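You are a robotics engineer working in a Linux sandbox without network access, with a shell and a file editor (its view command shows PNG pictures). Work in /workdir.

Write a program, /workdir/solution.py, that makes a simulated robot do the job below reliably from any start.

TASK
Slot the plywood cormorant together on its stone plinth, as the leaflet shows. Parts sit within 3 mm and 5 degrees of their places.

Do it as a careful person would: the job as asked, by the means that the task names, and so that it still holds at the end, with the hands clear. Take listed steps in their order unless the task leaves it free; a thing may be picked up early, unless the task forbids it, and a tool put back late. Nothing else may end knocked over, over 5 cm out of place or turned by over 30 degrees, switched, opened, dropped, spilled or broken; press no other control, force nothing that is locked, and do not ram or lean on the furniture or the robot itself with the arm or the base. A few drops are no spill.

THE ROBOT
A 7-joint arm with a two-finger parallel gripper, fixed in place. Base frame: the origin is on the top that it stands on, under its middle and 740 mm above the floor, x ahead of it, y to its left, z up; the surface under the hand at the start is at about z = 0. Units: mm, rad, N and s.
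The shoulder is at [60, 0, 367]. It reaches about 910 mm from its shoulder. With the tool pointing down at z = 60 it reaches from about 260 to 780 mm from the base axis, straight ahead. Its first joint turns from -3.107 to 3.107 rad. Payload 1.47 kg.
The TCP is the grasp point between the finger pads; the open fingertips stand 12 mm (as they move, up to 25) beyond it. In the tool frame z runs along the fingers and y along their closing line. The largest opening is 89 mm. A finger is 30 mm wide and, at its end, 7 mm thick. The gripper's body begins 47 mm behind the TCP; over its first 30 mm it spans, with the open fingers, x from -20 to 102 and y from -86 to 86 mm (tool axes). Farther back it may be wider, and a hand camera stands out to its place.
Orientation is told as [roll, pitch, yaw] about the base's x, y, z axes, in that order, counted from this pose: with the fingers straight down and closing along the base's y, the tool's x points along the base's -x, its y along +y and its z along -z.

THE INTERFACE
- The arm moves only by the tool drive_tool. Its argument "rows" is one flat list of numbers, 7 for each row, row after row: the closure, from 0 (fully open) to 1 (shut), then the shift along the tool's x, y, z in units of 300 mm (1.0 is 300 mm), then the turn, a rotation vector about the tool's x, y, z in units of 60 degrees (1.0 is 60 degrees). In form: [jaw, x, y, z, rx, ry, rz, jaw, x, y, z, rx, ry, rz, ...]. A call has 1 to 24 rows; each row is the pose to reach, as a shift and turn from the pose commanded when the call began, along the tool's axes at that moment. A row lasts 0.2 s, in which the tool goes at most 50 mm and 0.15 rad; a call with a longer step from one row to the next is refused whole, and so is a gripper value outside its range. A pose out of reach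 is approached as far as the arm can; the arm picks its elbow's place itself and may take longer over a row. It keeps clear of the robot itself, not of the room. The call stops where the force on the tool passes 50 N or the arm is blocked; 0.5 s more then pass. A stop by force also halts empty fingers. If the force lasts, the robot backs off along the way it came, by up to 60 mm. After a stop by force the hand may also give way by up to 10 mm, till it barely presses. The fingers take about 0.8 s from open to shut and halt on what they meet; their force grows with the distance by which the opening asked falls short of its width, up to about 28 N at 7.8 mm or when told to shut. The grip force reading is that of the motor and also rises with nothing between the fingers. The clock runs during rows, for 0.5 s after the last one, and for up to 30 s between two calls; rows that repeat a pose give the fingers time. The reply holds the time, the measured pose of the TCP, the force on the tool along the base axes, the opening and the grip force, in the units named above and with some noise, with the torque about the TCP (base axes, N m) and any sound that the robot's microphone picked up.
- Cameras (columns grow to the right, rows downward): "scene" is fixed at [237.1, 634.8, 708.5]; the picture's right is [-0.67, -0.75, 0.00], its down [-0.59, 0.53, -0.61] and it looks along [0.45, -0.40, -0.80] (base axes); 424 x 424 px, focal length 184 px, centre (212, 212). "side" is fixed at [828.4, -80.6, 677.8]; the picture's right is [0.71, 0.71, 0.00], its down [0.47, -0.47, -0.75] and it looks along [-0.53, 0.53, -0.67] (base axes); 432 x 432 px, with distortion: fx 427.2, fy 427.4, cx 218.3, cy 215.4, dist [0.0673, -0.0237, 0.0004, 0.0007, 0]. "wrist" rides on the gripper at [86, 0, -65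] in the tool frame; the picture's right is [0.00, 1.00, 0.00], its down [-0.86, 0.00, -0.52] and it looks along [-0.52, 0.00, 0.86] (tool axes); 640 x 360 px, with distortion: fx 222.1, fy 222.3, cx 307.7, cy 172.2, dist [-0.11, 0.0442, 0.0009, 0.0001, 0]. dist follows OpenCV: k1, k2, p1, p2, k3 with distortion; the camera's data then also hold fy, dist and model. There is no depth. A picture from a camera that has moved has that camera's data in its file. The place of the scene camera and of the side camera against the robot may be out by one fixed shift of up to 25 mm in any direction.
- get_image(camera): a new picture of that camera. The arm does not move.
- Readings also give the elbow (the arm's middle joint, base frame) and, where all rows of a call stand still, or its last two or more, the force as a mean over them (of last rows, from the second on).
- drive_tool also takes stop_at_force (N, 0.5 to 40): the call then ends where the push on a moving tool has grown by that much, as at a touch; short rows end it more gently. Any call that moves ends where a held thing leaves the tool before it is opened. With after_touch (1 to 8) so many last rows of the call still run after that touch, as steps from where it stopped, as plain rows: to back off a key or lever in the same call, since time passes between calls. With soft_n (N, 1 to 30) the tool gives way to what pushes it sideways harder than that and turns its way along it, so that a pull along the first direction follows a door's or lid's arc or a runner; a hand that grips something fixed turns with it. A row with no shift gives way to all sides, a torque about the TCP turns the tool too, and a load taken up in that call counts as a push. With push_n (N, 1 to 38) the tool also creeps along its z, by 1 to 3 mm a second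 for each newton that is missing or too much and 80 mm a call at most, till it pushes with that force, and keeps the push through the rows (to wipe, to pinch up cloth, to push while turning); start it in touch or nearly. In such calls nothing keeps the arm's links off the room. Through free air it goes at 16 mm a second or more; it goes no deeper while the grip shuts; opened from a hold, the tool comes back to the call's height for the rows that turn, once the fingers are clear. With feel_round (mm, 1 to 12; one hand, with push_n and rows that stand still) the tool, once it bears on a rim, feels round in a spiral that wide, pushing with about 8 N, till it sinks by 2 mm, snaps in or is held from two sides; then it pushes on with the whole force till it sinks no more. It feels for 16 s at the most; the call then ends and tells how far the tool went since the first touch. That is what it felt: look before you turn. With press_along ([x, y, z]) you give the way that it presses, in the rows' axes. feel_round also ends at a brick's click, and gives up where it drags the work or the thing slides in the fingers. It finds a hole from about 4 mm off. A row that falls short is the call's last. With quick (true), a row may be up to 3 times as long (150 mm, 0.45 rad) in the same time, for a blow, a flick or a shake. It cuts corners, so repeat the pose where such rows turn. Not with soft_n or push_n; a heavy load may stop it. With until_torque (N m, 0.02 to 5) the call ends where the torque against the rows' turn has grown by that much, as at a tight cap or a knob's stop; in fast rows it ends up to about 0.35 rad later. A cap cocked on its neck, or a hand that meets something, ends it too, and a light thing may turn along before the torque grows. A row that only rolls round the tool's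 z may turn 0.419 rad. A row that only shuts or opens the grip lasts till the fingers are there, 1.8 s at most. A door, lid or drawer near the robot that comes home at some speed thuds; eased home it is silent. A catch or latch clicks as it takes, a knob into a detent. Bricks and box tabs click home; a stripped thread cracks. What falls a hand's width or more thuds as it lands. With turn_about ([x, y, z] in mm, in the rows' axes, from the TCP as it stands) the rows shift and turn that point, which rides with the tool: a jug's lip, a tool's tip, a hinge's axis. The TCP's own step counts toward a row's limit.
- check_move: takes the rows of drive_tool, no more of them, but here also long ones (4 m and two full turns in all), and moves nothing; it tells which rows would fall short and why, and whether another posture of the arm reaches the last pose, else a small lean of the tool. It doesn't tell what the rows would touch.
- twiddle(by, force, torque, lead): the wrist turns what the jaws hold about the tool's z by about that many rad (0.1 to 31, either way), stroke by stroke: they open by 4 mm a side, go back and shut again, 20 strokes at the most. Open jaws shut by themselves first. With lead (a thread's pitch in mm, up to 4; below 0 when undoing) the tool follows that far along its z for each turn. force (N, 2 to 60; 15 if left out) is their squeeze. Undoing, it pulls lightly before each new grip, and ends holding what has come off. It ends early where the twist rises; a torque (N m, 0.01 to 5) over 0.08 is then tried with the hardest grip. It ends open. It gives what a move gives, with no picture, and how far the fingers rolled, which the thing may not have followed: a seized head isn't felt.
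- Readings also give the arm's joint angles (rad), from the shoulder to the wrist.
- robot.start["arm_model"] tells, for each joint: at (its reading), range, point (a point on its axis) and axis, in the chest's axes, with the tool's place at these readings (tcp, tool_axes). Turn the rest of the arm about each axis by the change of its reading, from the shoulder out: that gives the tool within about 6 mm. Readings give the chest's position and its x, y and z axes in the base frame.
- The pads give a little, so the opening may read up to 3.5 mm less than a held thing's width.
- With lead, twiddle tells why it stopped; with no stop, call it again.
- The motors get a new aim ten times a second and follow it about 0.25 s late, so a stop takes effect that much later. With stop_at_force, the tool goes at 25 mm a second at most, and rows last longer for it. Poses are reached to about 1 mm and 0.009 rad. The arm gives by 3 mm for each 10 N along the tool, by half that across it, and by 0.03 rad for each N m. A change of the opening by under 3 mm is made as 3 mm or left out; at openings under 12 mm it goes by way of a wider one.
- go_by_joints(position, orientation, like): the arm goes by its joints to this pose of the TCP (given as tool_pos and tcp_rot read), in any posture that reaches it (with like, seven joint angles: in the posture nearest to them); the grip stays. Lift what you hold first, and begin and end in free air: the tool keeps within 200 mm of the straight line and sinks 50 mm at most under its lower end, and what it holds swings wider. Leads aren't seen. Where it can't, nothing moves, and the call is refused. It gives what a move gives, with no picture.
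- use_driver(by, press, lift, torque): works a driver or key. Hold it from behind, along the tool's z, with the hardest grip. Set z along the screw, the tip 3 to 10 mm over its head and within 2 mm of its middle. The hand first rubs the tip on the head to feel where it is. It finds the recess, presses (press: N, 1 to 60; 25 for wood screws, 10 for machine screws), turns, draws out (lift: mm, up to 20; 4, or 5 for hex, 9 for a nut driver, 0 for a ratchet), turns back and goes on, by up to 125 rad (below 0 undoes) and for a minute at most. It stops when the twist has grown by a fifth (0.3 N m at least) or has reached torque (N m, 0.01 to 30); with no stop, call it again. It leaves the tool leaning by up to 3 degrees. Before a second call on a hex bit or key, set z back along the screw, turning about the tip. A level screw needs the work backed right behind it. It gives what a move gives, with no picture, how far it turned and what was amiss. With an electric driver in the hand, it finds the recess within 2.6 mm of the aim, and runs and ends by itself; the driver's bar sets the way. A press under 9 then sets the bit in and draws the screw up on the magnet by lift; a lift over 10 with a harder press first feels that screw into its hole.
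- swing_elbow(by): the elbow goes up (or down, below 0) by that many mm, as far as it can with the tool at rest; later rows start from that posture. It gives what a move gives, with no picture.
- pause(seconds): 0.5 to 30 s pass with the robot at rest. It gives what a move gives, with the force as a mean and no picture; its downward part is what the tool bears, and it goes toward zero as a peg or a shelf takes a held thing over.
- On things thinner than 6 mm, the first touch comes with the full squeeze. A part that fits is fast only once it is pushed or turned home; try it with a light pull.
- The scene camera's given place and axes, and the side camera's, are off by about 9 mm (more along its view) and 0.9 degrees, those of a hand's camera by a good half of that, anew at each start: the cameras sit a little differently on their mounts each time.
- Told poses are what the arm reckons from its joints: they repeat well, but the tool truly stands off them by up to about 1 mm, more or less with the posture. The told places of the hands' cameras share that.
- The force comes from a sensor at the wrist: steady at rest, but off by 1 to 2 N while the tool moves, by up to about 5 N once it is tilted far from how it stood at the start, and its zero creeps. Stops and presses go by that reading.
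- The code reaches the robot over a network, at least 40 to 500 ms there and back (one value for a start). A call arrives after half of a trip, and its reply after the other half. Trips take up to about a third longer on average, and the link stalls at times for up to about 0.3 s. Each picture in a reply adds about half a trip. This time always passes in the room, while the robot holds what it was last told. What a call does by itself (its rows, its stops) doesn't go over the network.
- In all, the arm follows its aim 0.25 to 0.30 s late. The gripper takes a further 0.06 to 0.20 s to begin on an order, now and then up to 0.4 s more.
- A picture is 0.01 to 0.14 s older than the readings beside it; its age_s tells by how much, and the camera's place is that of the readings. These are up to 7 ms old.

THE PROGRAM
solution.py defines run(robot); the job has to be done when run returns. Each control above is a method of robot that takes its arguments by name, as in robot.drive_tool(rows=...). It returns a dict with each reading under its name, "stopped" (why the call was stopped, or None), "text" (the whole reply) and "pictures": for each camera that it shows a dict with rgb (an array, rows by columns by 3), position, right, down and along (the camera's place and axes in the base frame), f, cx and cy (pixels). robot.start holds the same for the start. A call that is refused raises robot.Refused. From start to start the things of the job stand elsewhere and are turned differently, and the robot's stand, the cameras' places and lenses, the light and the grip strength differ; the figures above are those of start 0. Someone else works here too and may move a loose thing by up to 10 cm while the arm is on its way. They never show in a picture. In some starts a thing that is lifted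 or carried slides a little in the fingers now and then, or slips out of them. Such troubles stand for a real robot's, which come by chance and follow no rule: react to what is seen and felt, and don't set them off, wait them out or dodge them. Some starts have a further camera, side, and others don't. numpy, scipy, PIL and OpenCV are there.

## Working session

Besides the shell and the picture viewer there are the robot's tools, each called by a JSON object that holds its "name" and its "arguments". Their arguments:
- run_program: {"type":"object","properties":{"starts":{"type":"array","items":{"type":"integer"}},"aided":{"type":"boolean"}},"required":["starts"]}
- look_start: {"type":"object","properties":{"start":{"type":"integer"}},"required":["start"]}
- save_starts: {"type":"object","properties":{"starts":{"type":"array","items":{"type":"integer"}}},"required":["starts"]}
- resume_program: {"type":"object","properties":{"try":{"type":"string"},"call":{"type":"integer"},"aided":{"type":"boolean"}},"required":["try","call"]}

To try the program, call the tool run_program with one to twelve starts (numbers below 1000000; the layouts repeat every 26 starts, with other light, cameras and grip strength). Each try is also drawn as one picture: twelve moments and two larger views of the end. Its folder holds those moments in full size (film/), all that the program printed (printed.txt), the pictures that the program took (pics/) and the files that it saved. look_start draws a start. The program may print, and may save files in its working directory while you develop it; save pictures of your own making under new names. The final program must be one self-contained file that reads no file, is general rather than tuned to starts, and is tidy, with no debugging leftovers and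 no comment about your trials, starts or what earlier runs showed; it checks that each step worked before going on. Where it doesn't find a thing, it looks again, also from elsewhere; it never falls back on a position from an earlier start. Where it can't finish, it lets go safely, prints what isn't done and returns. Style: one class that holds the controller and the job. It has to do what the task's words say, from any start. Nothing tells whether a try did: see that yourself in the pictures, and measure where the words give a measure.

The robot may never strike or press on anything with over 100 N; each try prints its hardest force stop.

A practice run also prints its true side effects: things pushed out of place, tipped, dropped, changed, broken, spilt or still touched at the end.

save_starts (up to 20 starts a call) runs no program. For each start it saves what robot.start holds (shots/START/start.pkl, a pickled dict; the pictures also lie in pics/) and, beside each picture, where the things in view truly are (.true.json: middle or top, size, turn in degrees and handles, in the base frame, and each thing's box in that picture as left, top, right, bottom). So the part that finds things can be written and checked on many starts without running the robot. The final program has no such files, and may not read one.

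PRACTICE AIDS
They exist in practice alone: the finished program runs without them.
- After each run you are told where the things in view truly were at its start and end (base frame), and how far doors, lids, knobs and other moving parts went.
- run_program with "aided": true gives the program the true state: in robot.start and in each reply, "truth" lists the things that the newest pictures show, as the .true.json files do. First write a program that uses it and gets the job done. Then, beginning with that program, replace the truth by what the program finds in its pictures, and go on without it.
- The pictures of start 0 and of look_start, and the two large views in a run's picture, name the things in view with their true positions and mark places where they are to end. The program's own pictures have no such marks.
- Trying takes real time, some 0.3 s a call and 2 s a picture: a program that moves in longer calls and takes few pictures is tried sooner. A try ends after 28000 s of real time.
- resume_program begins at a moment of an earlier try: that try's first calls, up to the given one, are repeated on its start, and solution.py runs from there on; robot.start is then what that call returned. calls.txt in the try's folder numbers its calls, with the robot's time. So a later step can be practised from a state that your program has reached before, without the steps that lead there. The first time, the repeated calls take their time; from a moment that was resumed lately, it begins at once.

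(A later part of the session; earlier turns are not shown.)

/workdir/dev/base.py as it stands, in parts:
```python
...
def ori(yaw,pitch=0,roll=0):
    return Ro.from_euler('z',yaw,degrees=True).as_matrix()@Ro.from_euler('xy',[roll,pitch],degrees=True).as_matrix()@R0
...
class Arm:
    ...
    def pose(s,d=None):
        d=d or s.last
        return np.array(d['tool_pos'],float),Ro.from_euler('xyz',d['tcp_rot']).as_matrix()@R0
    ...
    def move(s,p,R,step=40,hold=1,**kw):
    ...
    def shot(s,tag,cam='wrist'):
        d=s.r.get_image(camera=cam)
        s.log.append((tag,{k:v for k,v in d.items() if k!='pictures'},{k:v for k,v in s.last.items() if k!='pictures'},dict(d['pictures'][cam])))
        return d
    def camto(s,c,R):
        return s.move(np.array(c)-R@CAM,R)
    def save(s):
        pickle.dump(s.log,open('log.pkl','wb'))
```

```bash
cd /workdir; ls -R runs/004_start2; cut -c1-400 runs/004_start2/printed.txt; cat runs/004_start2/calls.txt | cut -c1-200
```

```text
runs/004_start2:
calls.txt
film
film.png
log.pkl
pics
printed.txt
solution.py

runs/004_start2/film:
00_0s.png
01_0s.png
02_7s.png
03_7s.png
04_7s.png
05_7s.png
06_13s.png
07_13s.png
08_13s.png
09_13s.png
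10_13s.png
11_13s.png

runs/004_start2/pics:
000_scene.json
000_scene.png
000_side.json
000_side.png
000_wrist.json
000_wrist.png
002_wrist.json
002_wrist.png
005_wrist.json
005_wrist.png
007_wrist.json
007_wrist.png
009_wrist.json
009_wrist.png
011_wrist.json
011_wrist.png
013_wrist.json
013_wrist.png
016_wrist.json
016_wrist.png
[{'name': 'cormorant body section', 'centre': [265.0, 465.0, 95.0], 'size': [253.0, 6.0, 166.0], 'yaw': 90.0, 'tilt': 0, 'foot_top_z': [12.0, 179.0]}, {'name': 'plywood rib', 'centre': [490.0, 175.0, 31.0], 'size': [42.0, 6.0, 37.0], 'yaw': 90.0, 'tilt': 0, 'foot_top_z': [12.0, 49.0]}, {'name': 'plywood rib', 'centre': [415.0, 175.0, 37.0], 'size': [60.0, 6.0, 50.0], 'yaw': 90.0, 'tilt': 0, 'foot_
move t 1.9 err [-0.1  0.   0.1] [ 0.    -0.002  0.002] F [-0.1, -0.2, 0.0] J [1.045, 0.07, -0.047, 1.805, 0.002, 1.265, -2.145] []
t: 1.9
tool_pos: [329.9, 420.0, 380.1]
tcp_rot: [0.0, -0.002, 0.002]
ft_force: [-0.1, -0.2, 0.0]
wrist_torque: [0.02, -0.02, 0.0]
width: 88.8
finger_force: 0.0
joint angles: [1.045, 0.07, -0.047, 1.805, 0.002, 1.265, -2.145]
elbow: [99.2, 61.9, 656.1]
joints allow a turn about the tool's z of: [5.236, -0.873]
chest position: [0.2, -0.0, 367.1]
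chest axes: [[1.0, 0.0, 0.0], [0.0, 1.0, 0.0], [0.0, 0.0, 1.0]]
{'stopped': None, 't': 1.9, 'tool_pos': [329.9, 420.0, 380.1], 'tcp_rot': [0.0, -0.002, 0.002], 'ft_force': [-0.1, -0.2, 0.0], 'wrist_torque': [0.02, -0.02, 0.0], 'width': 88.8, 'finger_force': 0.0, 'joint angles': [1.045, 0.07, -0.047, 1.805, 0.002, 1.265, -2.145], 'elbow': [99.2, 61.9, 656.1], "joints allow a turn about the tool's z of": [5.236, -0.873], 'chest position': [0.2, -0.0, 367.1], 'ch
taken
['stopped', 'text', 'taken', 'truth', 'pictures']
move t 7.4 err [-0.2 -0.3  0.6] [ 0.     0.005 -0.002] F [0.0, -0.1, 0.0] J [-0.169, 1.04, 1.859, 1.719, -0.99, 1.738, -3.032] []
move t 8.9 err [25.7  0.3  0.1] [-0.001  0.001 -1.171] F [-0.3, -0.3, 0.1] J [0.199, 1.642, 2.358, 1.682, -1.555, 2.36, -3.06] []
move t 9.9 err [139.076 -19.814  92.665] [-0.327 -0.332 -1.152] F [-0.5, -0.1, 0.3] J [0.201, 1.641, 2.356, 1.682, -1.555, 2.361, -3.06] []
move t 11.0 err [240.48   94.668 122.565] [-0.317 -0.317 -1.116] F [0.0, -0.2, 0.1] J [0.183, 1.669, 2.36, 1.73, -1.536, 2.351, -3.063] []
move t 12.0 err [211.667 -43.76  120.565] [-0.317 -0.317 -1.116] F [0.2, 0.1, 0.2] J [0.182, 1.674, 2.358, 1.742, -1.532, 2.351, -3.056] []
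move t 13.1 err [ 183.454 -179.988  119.165] [-0.315 -0.309 -1.107] F [-0.3, -0.4, 0.2] J [0.201, 1.698, 2.381, 1.742, -1.552, 2.37, -3.061] []
1 1.9 s drive_tool
2 2.0 s get_image
3 7.4 s drive_tool
4 7.5 s get_image
5 8.9 s drive_tool
6 9.0 s get_image
7 9.9 s drive_tool
8 10.1 s get_image
9 11.0 s drive_tool
10 11.1 s get_image
11 12.0 s drive_tool
12 12.2 s get_image
13 13.1 s drive_tool
14 13.2 s get_image
```

View /workdir/runs/004_start2/film.png

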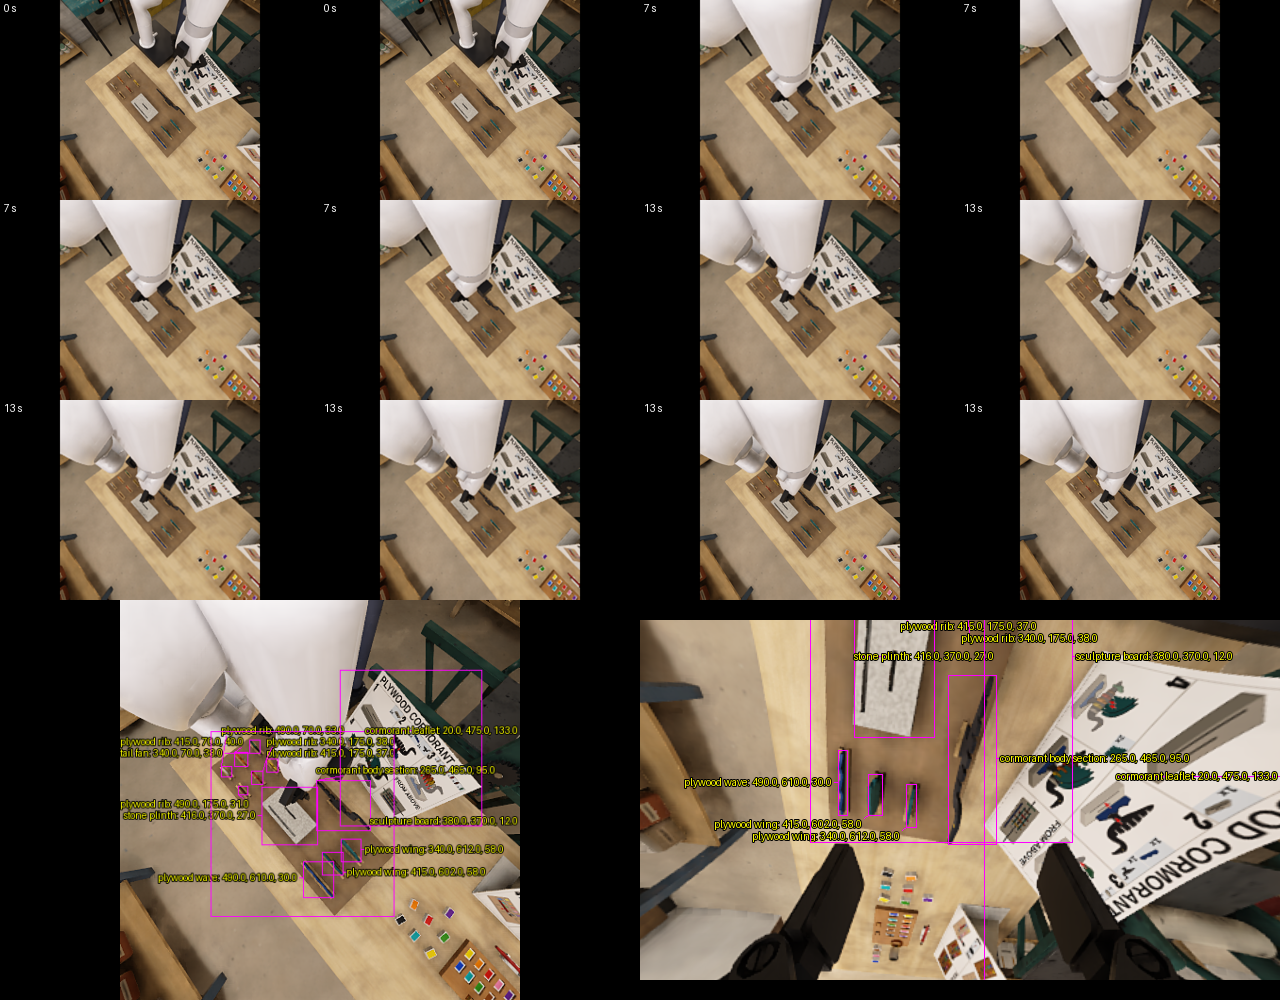

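```bash
cd /workdir; cat > dev/e1.py <<'E'
def run(robot):
    a=Arm(robot)
    p,R=a.pose()
    d=a.move([330,420,380],ori(0))
    a.move([330,420,380],ori(-90))
    a.shot('b')
    a.move([300,420,380],ori(169))
    a.shot('c')
    R=ori(169,-25)
    a.camto([290,420,310],R); a.shot('leaf0')
    u=np.array([np.cos(np.radians(79)),np.sin(np.radians(79)),0]); v=np.array([-u[1],u[0],0])
    c=np.array([20,475,0.])
    for du in (-140,0,140):
        a.camto(c+du*u-175*v+[0,0,275],R); a.shot('leafu%d'%du)
    for du in (140,0,-140):
        a.camto(c+du*u-170*v+[0,0,205],ori(169,-20)) if du==140 else a.camto(c+du*u-170*v+[0,0,215],ori(169,-20)); a.shot('leafd%d'%du)
    a.save()
E
cat dev/base.py dev/e1.py > solution.py
```

```text
(no output)
```

{"name": "run_program", "arguments": {"starts": [2]}}

```text
start 2: the program ran to its end; ended at 23 s after 19 calls; force stops 0; side effects: none; picture: runs/005_start2/film.png
truly, at the start (base frame, mm): cormorant body section middle [265.0, 465.0, 95.0], turned 90.0 degrees; plywood rib middle [490.0, 175.0, 31.0], turned 90.0 degrees; plywood rib middle [415.0, 175.0, 37.0], turned 90.0 degrees; plywood rib middle [415.0, 70.0, 40.0], turned 90.0 degrees; plywood rib middle [340.0, 175.0, 38.0], turned 90.0 degrees; plywood rib middle [490.0, 70.0, 33.0], turned 90.0 degrees; tail fan middle [340.0, 70.0, 38.0], turned 90.0 degrees; plywood wing middle [415.0, 602.0, 58.0], turned 90.0 degrees; plywood wing middle [340.0, 612.0, 58.0], turned 90.0 degrees; plywood wave middle [490.0, 610.0, 30.0], turned 90.0 degrees; cormorant leaflet middle [20.0, 475.0, 133.0], turned 79.0 degrees; sculpture board middle [380.0, 370.0, 12.0], turned 90.0 degrees; stone plinth middle [416.0, 370.0, 27.0], turned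 90.0 degrees
truly, at the end (base frame, mm): cormorant body section middle [265.0, 465.0, 95.0], turned 90.0 degrees; plywood rib middle [490.0, 175.0, 31.0], turned 90.0 degrees; plywood rib middle [415.0, 175.0, 37.0], turned 90.0 degrees; plywood rib middle [415.0, 70.0, 40.0], turned 90.0 degrees; plywood rib middle [340.0, 175.0, 38.0], turned 90.0 degrees; plywood rib middle [490.0, 70.0, 33.0], turned 90.0 degrees; tail fan middle [340.0, 70.0, 38.0], turned 90.0 degrees; plywood wing middle [415.0, 602.0, 58.0], turned 90.0 degrees; plywood wing middle [340.0, 612.0, 58.0], turned 90.0 degrees; plywood wave middle [490.0, 610.0, 30.0], turned 90.0 degrees; cormorant leaflet middle [20.0, 475.0, 133.0], turned 79.0 degrees; sculpture board middle [380.0, 370.0, 12.0], turned 90.0 degrees; stone plinth middle [416.0, 370.0, 27.0], turned 90.0 degrees
truly, parts that move: etching press drive gear turns from 0 (shut) to 360 (open) degrees: 0 at the start, 0 to 0 on the way, 0 at the end
move t 1.9 err [0.2 0.1 0.2] [ 0.    -0.002  0.002] F [0.0, 0.0, 0.4] J [1.045, 0.072, -0.047, 1.805, 0.002, 1.265, -2.147] []
move t 5.3 err [ 0.1 -0.1 -0.1] [-0.    -0.002 -0.003] F [0.1, -0.2, 0.2] J [1.049, 0.072, -0.052, 1.805, 0.003, 1.265, -0.571] []
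move t 9.2 err [-1.   0.2  0.6] [0.003 0.003 0.   ] F [-0.2, -0.3, 0.3] J [1.068, 0.017, -0.017, 1.866, 0.005, 1.257, 1.241] []
move t 11.1 err [ 0.876 -0.714 -0.335] [ 0.002  0.001 -0.002] F [-0.1, -0.3, 0.0] J [1.061, 0.086, 0.037, 2.082, 0.461, 1.143, 1.065] []
move t 13.1 err [ 0.304 -0.794  0.165] [-0.008  0.     0.005] F [0.2, 0.0, 0.2] J [1.147, -0.372, 0.159, 2.66, 0.597, 0.99, 1.114] []
move t 15.0 err [0.791 0.278 0.265] [ 0.004  0.001 -0.003] F [-0.1, -0.2, 0.3] J [1.129, 0.093, 0.206, 2.196, 0.527, 0.942, 1.196] []
move t 16.8 err [-0.822 -0.15  -0.135] [-0.001  0.002 -0.001] F [-0.5, -0.3, 0.5] J [1.21, 0.529, 0.157, 1.59, 0.408, 1.082, 1.333] []
move t 18.4 err [ 0.162 -0.352  1.066] [ 0.001 -0.003  0.003] F [0.1, -0.1, 0.1] J [1.265, 0.623, 0.136, 1.656, 0.344, 0.895, 1.346] []
move t 20.5 err [-0.225  0.376 -0.734] [-0. -0.  0.] F [-0.2, -0.2, 0.4] J [1.203, 0.216, 0.194, 2.253, 0.473, 0.728, 1.222] []
move t 22.3 err [-0.412  0.003  0.266] [-0. -0.  0.] F [-0.3, 0.2, 0.0] J [1.189, -0.209, 0.232, 2.737, 0.642, 0.702, 1.091] []
```

```bash
cd /workdir; cat > dev/lib.py <<'E'
import pickle,numpy as np,cv2
from scipy.spatial.transform import Rotation as Ro
np.set_printoptions(precision=3,suppress=True,linewidth=200)
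R0=np.diag([-1.,1,-1])
def camR(p): return np.array([p['right'],p['down'],p['along']]).T
def proj(P,p,C=None,Rc=None):
    C=p['position'] if C is None else C; Rc=camR(p) if Rc is None else Rc
    q=(np.asarray(P)-C)@Rc
    x=q[...,0]/q[...,2]; y=q[...,1]/q[...,2]
    k1,k2,p1,p2,k3=p.get('dist',[0]*5)
    r2=x*x+y*y; g=1+r2*(k1+r2*(k2+r2*k3))
    return np.stack([p['f']*(x*g+2*p1*x*y+p2*(r2+2*x*x))+p['cx'],p.get('fy',p['f'])*(y*g+p1*(r2+2*y*y)+2*p2*x*y)+p['cy']],-1)
def rect(p,o,a,b,ra,rb,s,C=None,Rc=None):
    A,B=np.meshgrid(np.arange(ra[0],ra[1],1/s),np.arange(rb[1],rb[0],-1/s))
    P=np.asarray(o)+A[...,None]*np.asarray(a)+B[...,None]*np.asarray(b)
    m=proj(P,p,C,Rc).astype(np.float32)
    return cv2.remap(p['rgb'],m[...,0],m[...,1],cv2.INTER_CUBIC)
def wr(n,im): cv2.imwrite(n,im[...,::-1] if im.ndim==3 else im)
E
cd dev; python3 -c "
from lib import *
L=pickle.load(open('../runs/005_start2/log.pkl','rb'))
for t,d,l,p in L:
    R=Ro.from_euler('xyz',l['tcp_rot']).as_matrix()@R0
    print(t,R.T@(p['position']-l['tool_pos']),R.T@p['along'],R.T@p['right'],p['position'],p['age_s'])
ims=[cv2.resize(p['rgb'][::-1,::-1],None,fx=1.5,fy=1.5,interpolation=cv2.INTER_CUBIC) for t,d,l,p in L[3:]]
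wr('../tmp/a.png',np.hstack([np.vstack(ims[:3]),np.vstack(ims[3:][::-1])]))
"
```

```text
b [ 87.1    -0.151 -64.1  ] [-0.517 -0.     0.856] [0.001 1.    0.001] [330.1 507.  444. ] 0.037
c [ 86.201  -0.588 -64.258] [-0.518 -0.     0.855] [0. 1. 0.] [383.9 404.2 444.6] 0.033
leaf0 [ 85.958  -0.553 -64.219] [-0.517 -0.     0.856] [-0.  1.  0.] [290.6 419.6 308.8] 0.046
leafu-140 [ 86.306  -0.803 -64.264] [-0.516 -0.     0.856] [-0.  1.  0.] [165.6 304.9 274.5] 0.046
leafu0 [ 86.242  -0.641 -64.351] [-0.516  0.     0.856] [ 0.  1. -0.] [192.6 442.1 274.4] 0.032
leafu140 [ 86.053  -0.843 -64.487] [-0.517 -0.001  0.856] [0.    1.    0.001] [217.7 579.7 274.2] 0.021
leafd140 [ 86.272  -0.85  -64.372] [-0.516 -0.001  0.857] [-0.     1.     0.001] [213.9 580.7 205.7] 0.023
leafd0 [ 86.444  -0.853 -64.02 ] [-0.517  0.001  0.856] [-0.     1.    -0.001] [186.9 443.8 213.2] 0.039
leafd-140 [ 86.301  -0.736 -64.18 ] [-0.517 -0.     0.856] [-0.  1. -0.] [159.9 305.9 214.4] 0.049
```

View /workdir/tmp/a.png

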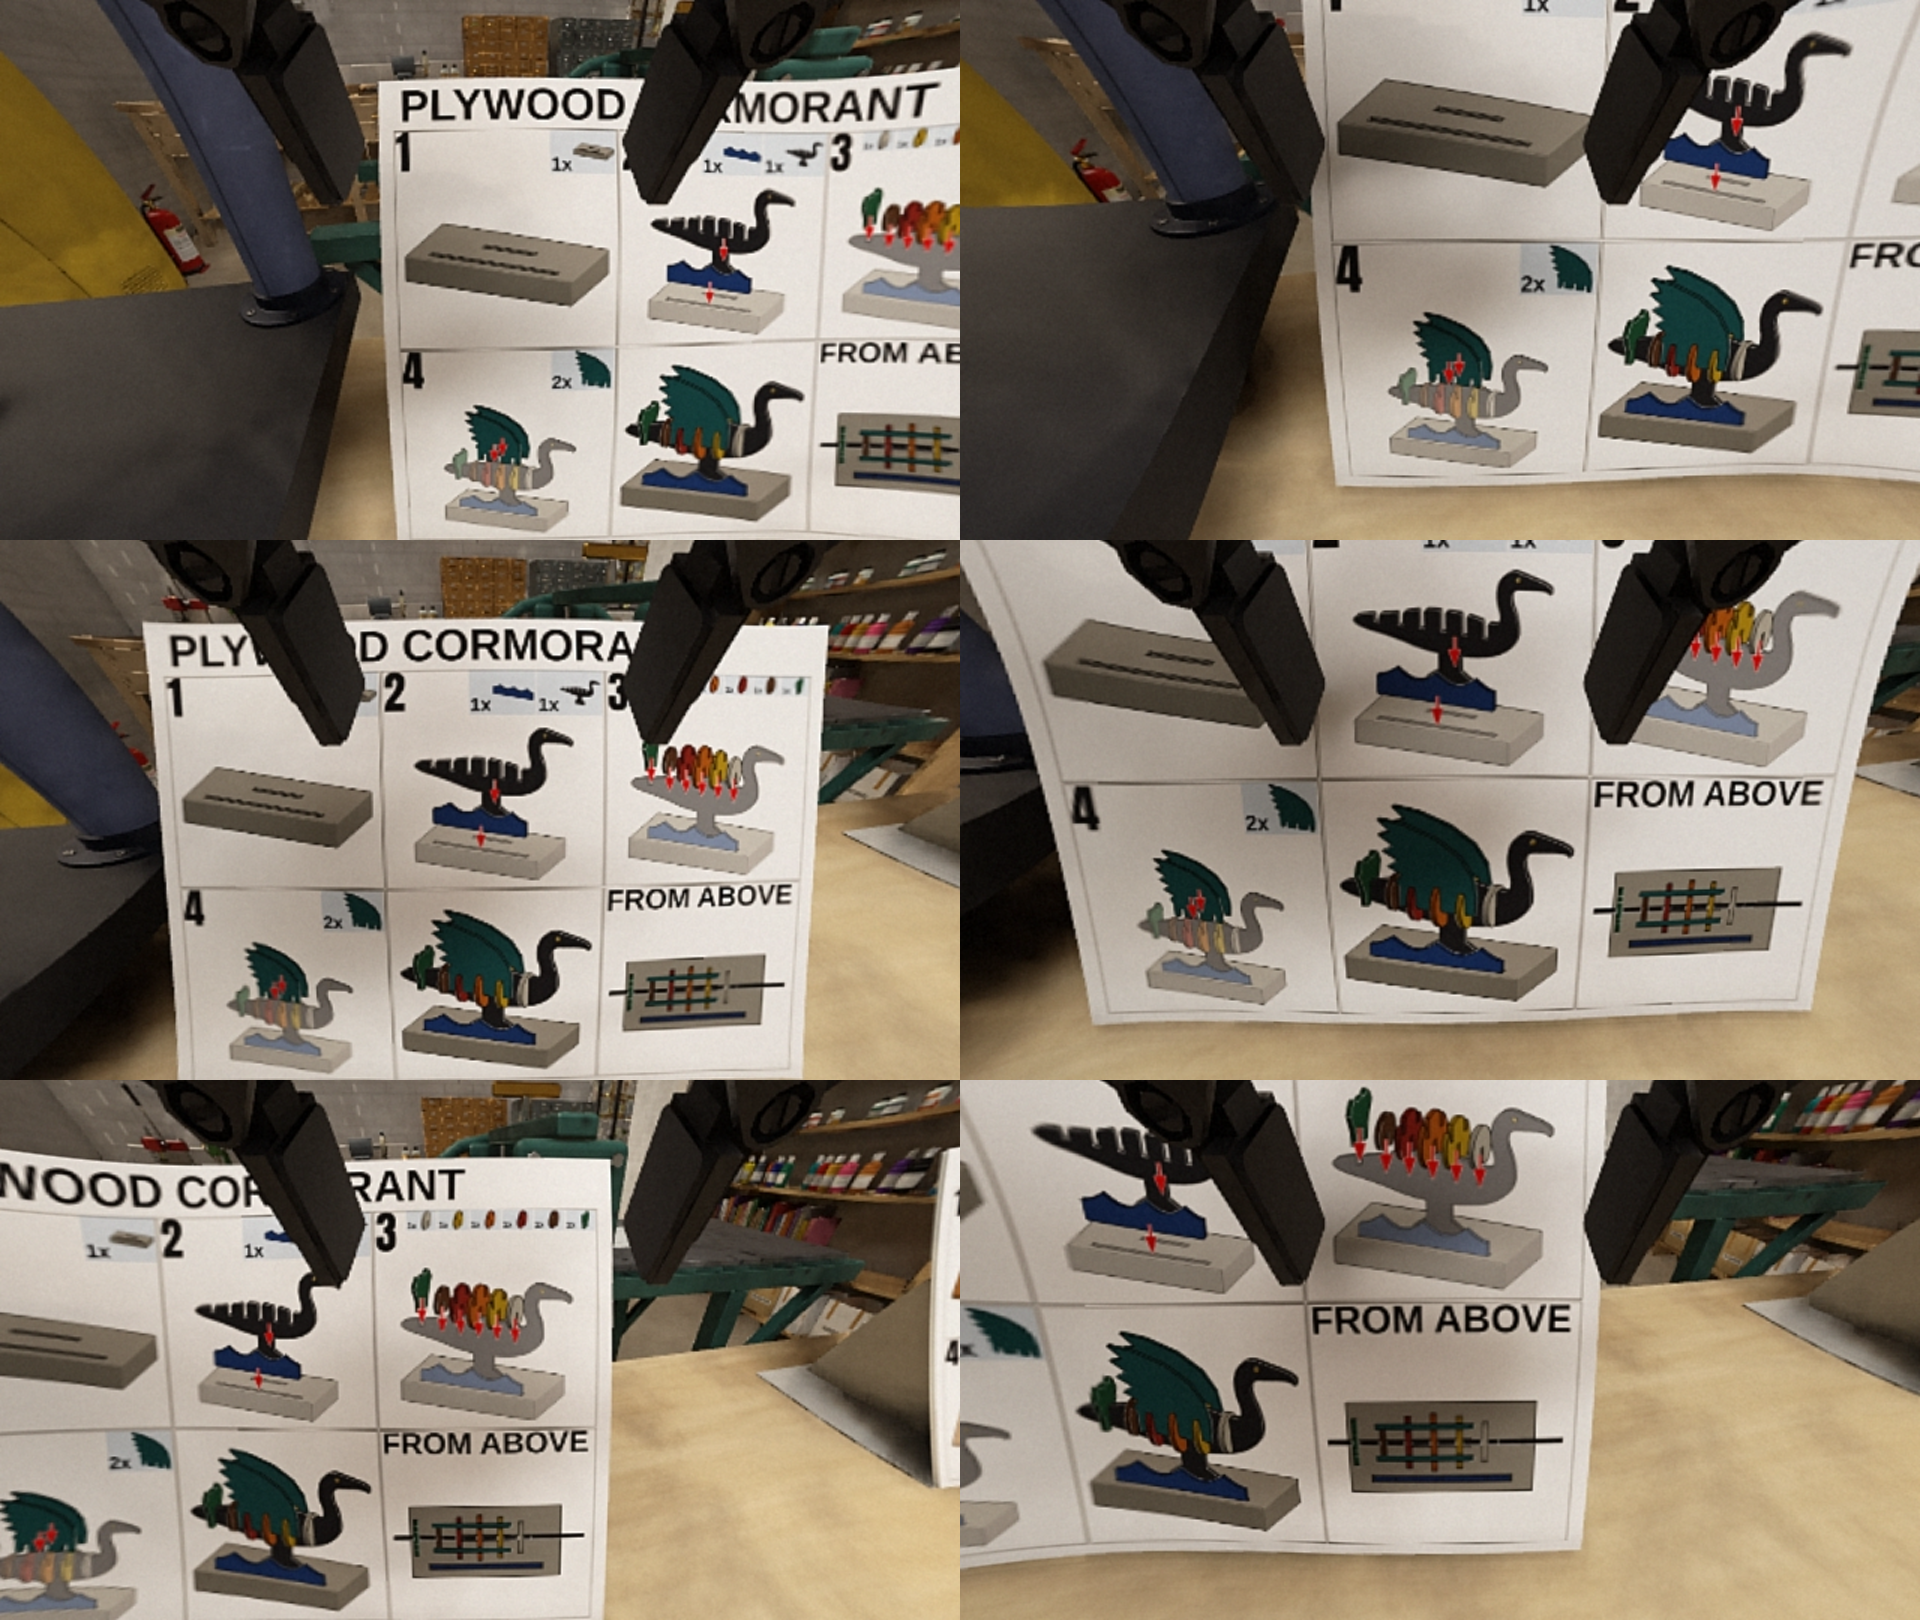

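```bash
cd /workdir/dev; python3 -c "
from lib import *
L=pickle.load(open('../runs/005_start2/log.pkl','rb'))
D={t:p for t,d,l,p in L}
def crop(t,x0,y0,x1,y1,s): return cv2.resize(D[t]['rgb'][::-1,::-1][y0:y1,x0:x1],None,fx=s,fy=s,interpolation=cv2.INTER_CUBIC)
a=crop('leafd140',70,150,420,310,4); b=crop('leafd0',240,10,590,310,4)
wr('../tmp/a.png',np.vstack([a,b]))
"
cd /workdir; cat > dev/e2.py <<'E'
def run(robot):
    a=Arm(robot)
    B=np.array([380,370,0.]); u=np.array([0,1.,0]); v=np.array([-1.,0,0])
    W=lambda x,y,z:B+x*u+y*v+[0,0,z]
    def look(tag,tgt,dist,yaw,pitch):
        R=ori(yaw,pitch); al=R@Ro.from_euler('y',-8,degrees=True).as_matrix()@np.array([-.517,0,.856])
        a.camto(W(*tgt)-dist*al,R); a.shot(tag)
    a.move([330,370,380],ori(0))
    look('p0',(0,-37,42),330,0,0)
    look('p1',(0,-37,42),200,0,10)
    a.move([400,370,300],ori(-45))
    look('p2',(0,-37,42),220,-90,0)
    look('p2b',(0,-37,42),160,-90,15)
    a.move([400,370,300],ori(-135))
    look('p3',(0,-37,42),300,-180,0)
    look('p4',(0,-37,42),160,-180,15)
    look('p5',(0,-37,42),150,-180,0)
    look('body0',(95,115,95),220,-180,-25)
    look('body1',(40,115,65),165,-180,-25)
    look('body2',(100,115,65),165,-180,-25)
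    look('body3',(170,115,125),175,-180,-25)
    a.move([480,450,300],ori(-180))
    look('wingA',(242,40,60),180,-180,-12)
    look('wingB',(232,-35,60),165,-180,-25)
    look('wave',(240,-110,30),160,-180,-25)
    a.move([500,400,250],ori(-180))
    for n,x,y,z in [('brown',-195,-110,31),('red',-195,-35,37),('yellow',-195,40,38),('tail',-300,40,38),('orange',-300,-35,40),('white',-300,-110,33)]:
        look(n,(x,y,z),150,-180,-18)
    a.move([420,150,250],ori(-180))
    a.move([400,370,300],ori(-180))
    a.move([400,370,300],ori(-270))
    look('p6',(0,-37,42),220,-270,0)
    look('p7',(0,-37,42),160,-270,15)
    a.save()
E
cat dev/base.py dev/e2.py > solution.py
```

```text
(no output)
```

View /workdir/tmp/a.png

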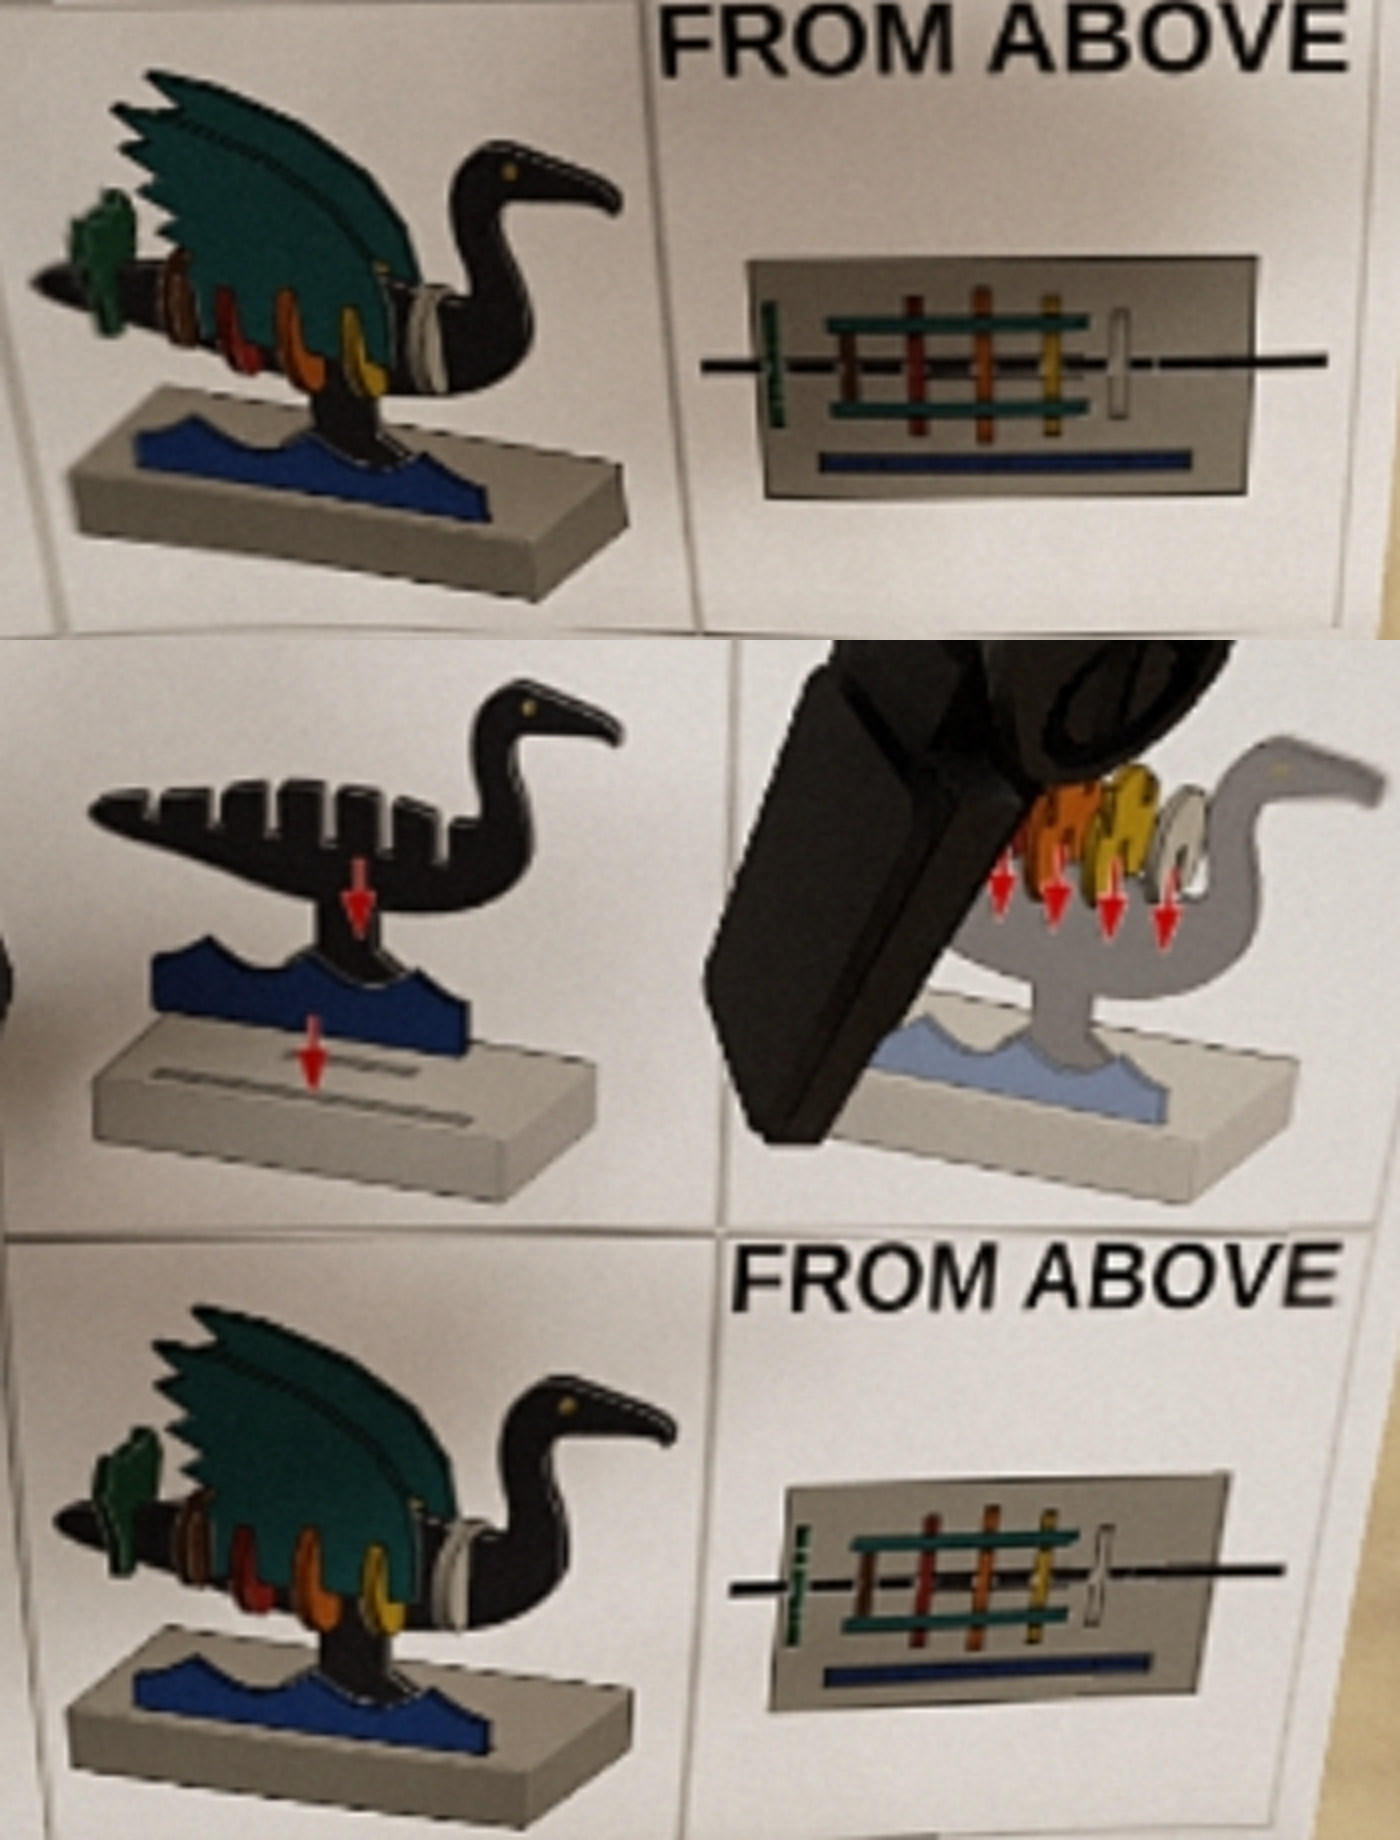

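{"name": "run_program", "arguments": {"starts": [2]}}

```text
start 2: the program ran to its end; ended at 59 s after 52 calls; force stops 0; side effects: none; picture: runs/006_start2/film.png
truly, at the start (base frame, mm): cormorant body section middle [265.0, 465.0, 95.0], turned 90.0 degrees; plywood rib middle [490.0, 175.0, 31.0], turned 90.0 degrees; plywood rib middle [415.0, 175.0, 37.0], turned 90.0 degrees; plywood rib middle [415.0, 70.0, 40.0], turned 90.0 degrees; plywood rib middle [340.0, 175.0, 38.0], turned 90.0 degrees; plywood rib middle [490.0, 70.0, 33.0], turned 90.0 degrees; tail fan middle [340.0, 70.0, 38.0], turned 90.0 degrees; plywood wing middle [415.0, 602.0, 58.0], turned 90.0 degrees; plywood wing middle [340.0, 612.0, 58.0], turned 90.0 degrees; plywood wave middle [490.0, 610.0, 30.0], turned 90.0 degrees; cormorant leaflet middle [20.0, 475.0, 133.0], turned 79.0 degrees; sculpture board middle [380.0, 370.0, 12.0], turned 90.0 degrees; stone plinth middle [416.0, 370.0, 27.0], turned 90.0 degrees
truly, at the end (base frame, mm): cormorant body section middle [265.0, 465.0, 95.0], turned 90.0 degrees; plywood rib middle [490.0, 175.0, 31.0], turned 90.0 degrees; plywood rib middle [415.0, 175.0, 37.0], turned 90.0 degrees; plywood rib middle [415.0, 70.0, 40.0], turned 90.0 degrees; plywood rib middle [340.0, 175.0, 38.0], turned 90.0 degrees; plywood rib middle [490.0, 70.0, 33.0], turned 90.0 degrees; tail fan middle [340.0, 70.0, 38.0], turned 90.0 degrees; plywood wing middle [415.0, 602.0, 58.0], turned 90.0 degrees; plywood wing middle [340.0, 612.0, 58.0], turned 90.0 degrees; plywood wave middle [490.0, 610.0, 30.0], turned 90.0 degrees; stone plinth middle [416.0, 370.0, 27.0], turned 90.0 degrees; sculpture board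 middle [380.0, 370.0, 12.0], turned 90.0 degrees; cormorant leaflet middle [20.0, 475.0, 133.0], turned 79.0 degrees
  ] F [0.2, 0.0, 0.3] J [1.08, 0.569, -0.209, 1.916, 0.527, 1.025, 0.529] []
move t 25.3 err [-0.355  0.8    0.071] [ 0.003  0.005 -0.001] F [-0.3, -0.1, 0.3] J [1.117, 0.703, -0.201, 1.689, 0.548, 1.103, 0.609] []
move t 27.0 err [ 0.547 -0.5    0.108] [-0.    -0.003 -0.002] F [0.3, -0.2, 0.1] J [1.117, 0.794, -0.183, 1.33, 0.499, 1.323, 0.775] []
move t 29.3 err [ 0.4  0.4 -0.3] [-0.002 -0.     0.004] F [-0.1, -0.4, -0.2] J [1.115, 0.559, -0.405, 1.398, 0.222, 1.232, 0.688] []
move t 31.7 err [-0.511  0.8    0.84 ] [0.003 0.002 0.001] F [0.1, 0.0, 0.7] J [1.096, 1.225, -0.192, 0.686, 0.37, 1.363, 0.918] []
move t 33.0 err [-66.455   8.5    15.371] [ 0.002 -0.199 -0.001] F [-0.1, -0.2, 0.1] J [1.03, 1.37, -0.122, 0.422, 0.319, 1.487, 0.949] []
move t 34.0 err [-136.256    0.      47.153] [ 0.002 -0.199 -0.001] F [0.2, -0.1, 0.0] J [1.03, 1.37, -0.122, 0.426, 0.321, 1.485, 0.948] []
move t 36.8 err [ 0.3 -0.4 -0.3] [ 0.     0.007 -0.   ] F [-0.2, -0.3, 0.1] J [1.101, 0.534, -0.457, 1.597, 0.264, 1.077, 0.572] []
move t 39.4 err [0.389 0.1   0.334] [ 0.002 -0.003  0.003] F [-0.1, -0.2, 0.1] J [0.721, 0.719, -0.44, 1.834, 0.466, 0.998, 0.01] []
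move t 40.9 err [-0.411  0.8    0.034] [-0.002  0.002 -0.006] F [0.2, -0.1, 0.0] J [0.824, 0.534, -0.445, 2.136, 0.454, 0.871, 0.052] []
move t 42.4 err [ 0.389 -1.3    0.034] [-0.002 -0.001  0.002] F [0.2, -0.4, 0.2] J [0.913, 0.363, -0.433, 2.407, 0.442, 0.738, 0.105] []
move t 44.0 err [ 0.089  0.    -0.266] [-0.001 -0.    -0.   ] F [0.0, -0.2, 0.0] J [0.805, 0.309, -0.567, 2.525, 0.368, 0.698, -0.093] []
move t 45.6 err [ 0.789  0.4   -0.266] [-0.001 -0.     0.002] F [0.1, -0.3, 0.1] J [0.7, 0.48, -0.529, 2.246, 0.394, 0.834, -0.136] []
move t 47.0 err [-0.511 -0.2   -0.066] [ 0.002 -0.001  0.003] F [0.4, 0.0, 0.4] J [0.607, 0.672, -0.506, 1.944, 0.436, 0.962, -0.173] []
move t 49.3 err [0.5 0.2 0.6] [ 0.004  0.002 -0.006] F [0.5, 0.2, -0.2] J [0.967, -0.187, -0.565, 2.447, -0.127, 0.859, 0.499] []
move t 51.4 err [-0.7  0.2 -1.3] [-0.002 -0.002 -0.004] F [0.1, -0.3, 0.3] J [1.122, 0.14, -0.307, 1.963, 0.045, 1.045, 0.799] []
move t 54.9 err [0.  0.  0.7] [ 0.002 -0.002  0.003] F [0.6, -0.2, 0.2] J [1.271, 0.147, -0.464, 1.96, 0.075, 1.049, 2.339] []
move t 56.8 err [-0.1   -0.858 -0.358] [-0.001  0.004  0.005] F [0.1, -0.1, 0.2] J [1.18, 0.353, -0.456, 2.204, 0.258, 0.639, 2.107] []
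move t 58.6 err [0.4   0.666 0.123] [-0.002  0.    -0.002] F [0.3, 0.0, 0.2] J [1.274, 0.681, -0.456, 1.836, 0.147, 0.89, 2.349] []
```

```bash
cd /workdir/dev; python3 -c "
from lib import *
L=pickle.load(open('../runs/006_start2/log.pkl','rb'))
D={t:p for t,d,l,p in L}
print(list(D))
ks=['p1','p2b','p4','body1','body3','wingA','red','tail','white']
ims=[D[k]['rgb'][::-1,::-1] for k in ks]
wr('../tmp/a.png',np.vstack([np.hstack(ims[i*3:i*3+3]) for i in range(3)]))
"
```

```text
['p0', 'p1', 'p2', 'p2b', 'p3', 'p4', 'p5', 'body0', 'body1', 'body2', 'body3', 'wingA', 'wingB', 'wave', 'brown', 'red', 'yellow', 'tail', 'orange', 'white', 'p6', 'p7']
```

View /workdir/tmp/a.png

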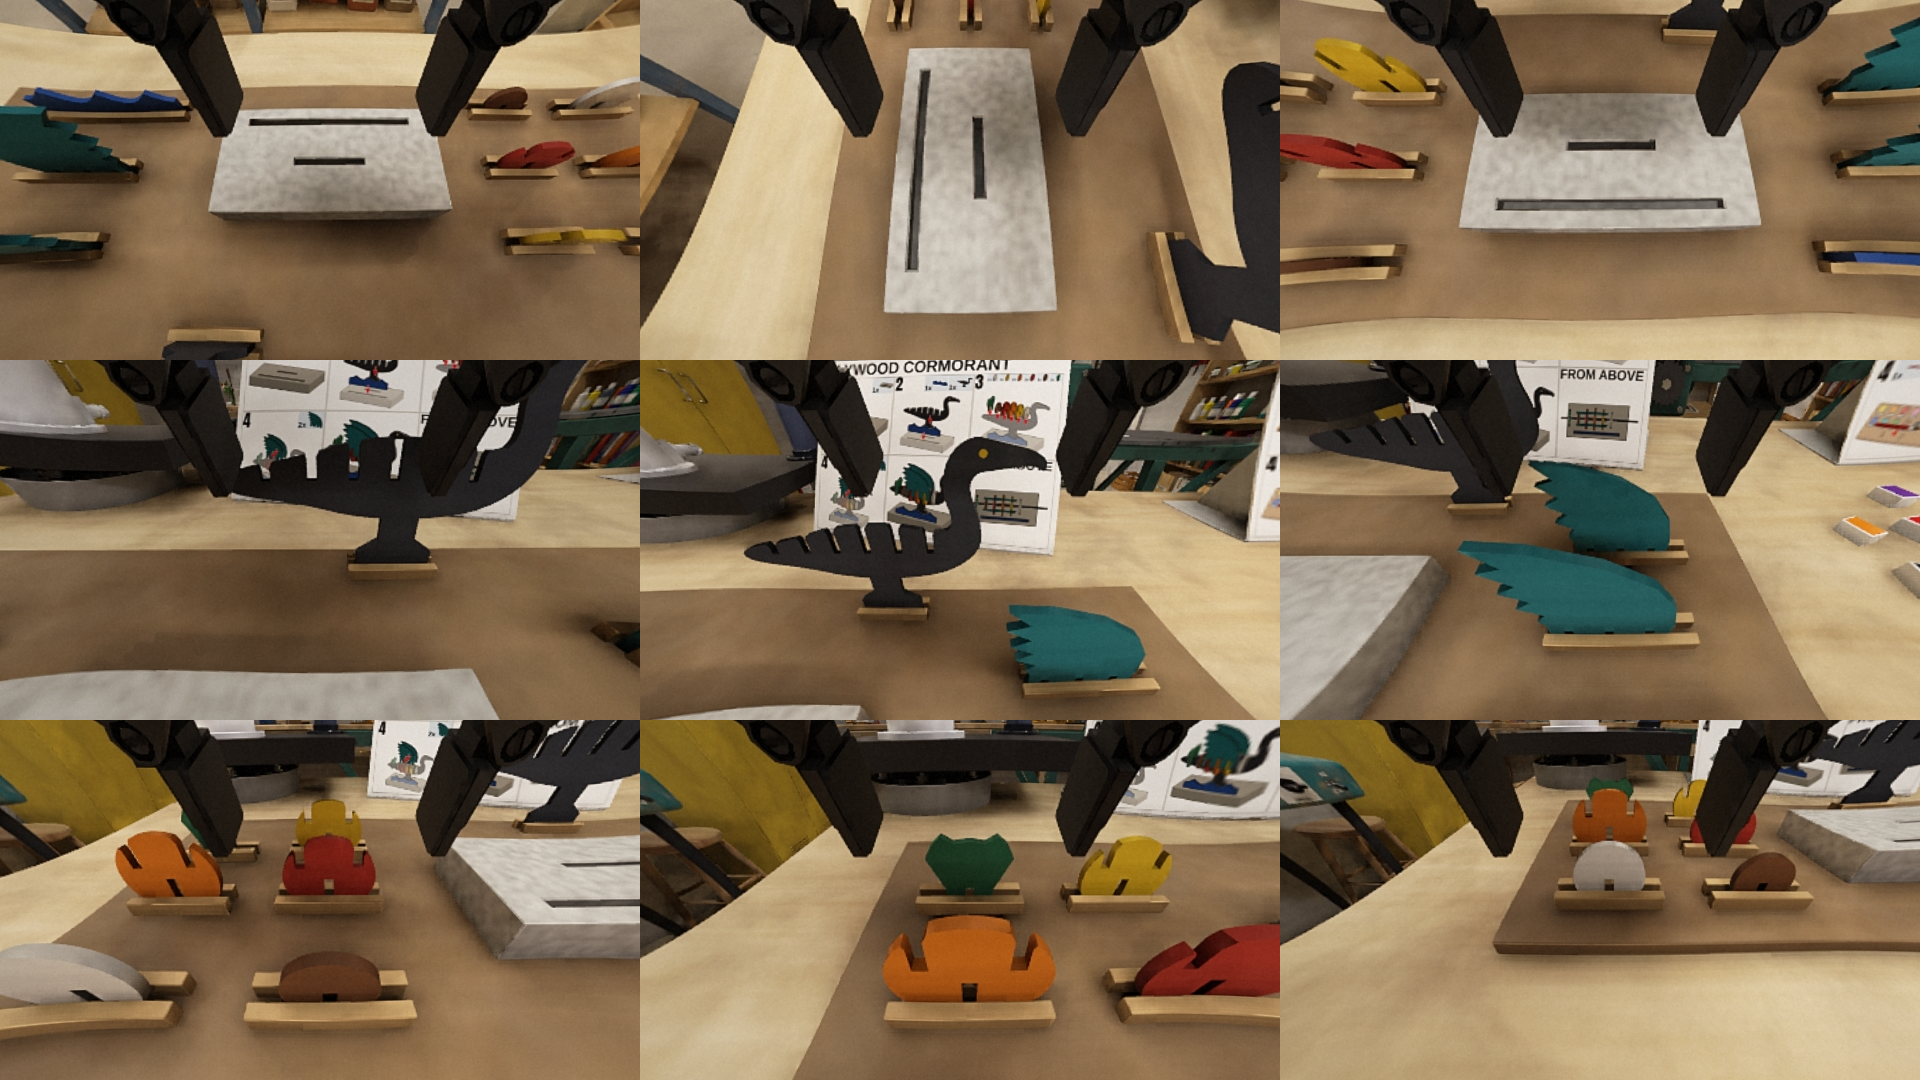

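```bash
cd /workdir/dev; cat > cal0.py <<'E'
from lib import *
from scipy.optimize import least_squares
from scipy.ndimage import map_coordinates,gaussian_filter1d
L=pickle.load(open('../runs/006_start2/log.pkl','rb'))
D={t:p for t,d,l,p in L}
def cam(p,x):
    Rc=camR(p); U,_,Vt=np.linalg.svd(Rc); Rc=U@Vt
    return p['position']+Rc@x[:3],Rc@Ro.from_rotvec(x[3:6]).as_matrix()
def unproj(px,p,C,Rc,z):
    K=np.array([[p['f'],0,p['cx']],[0,p['fy'],p['cy']],[0,0,1]])
    n=cv2.undistortPointsIter(px.reshape(-1,1,2).astype(float),K,np.array(p['dist']),None,None,(3,50,1e-9)).reshape(-1,2)
    d=np.c_[n,np.ones(len(n))]@Rc.T
    return C+d*((z-C[2])/d[:,2])[:,None]
def corners(p):
    im=p['rgb'].astype(float); 
    m=((im[...,2]/(im[...,0]+1)>0.82)&(im.mean(2)>90)).astype(np.uint8)
    return m
if __name__=='__main__':
    ks=['p0','p1','p2','p2b','p3','p4','p5','p6','p7']
    ims=[rect(D[k],[416.5,370,42],[0,1,0],[-1,0,0],(-125,125),(-75,75),2.4) for k in ks]
    wr('../tmp/a.png',np.vstack([np.hstack(ims[i*3:i*3+3]) for i in range(3)]))
E
python3 cal0.py
```

```text
(no output)
```

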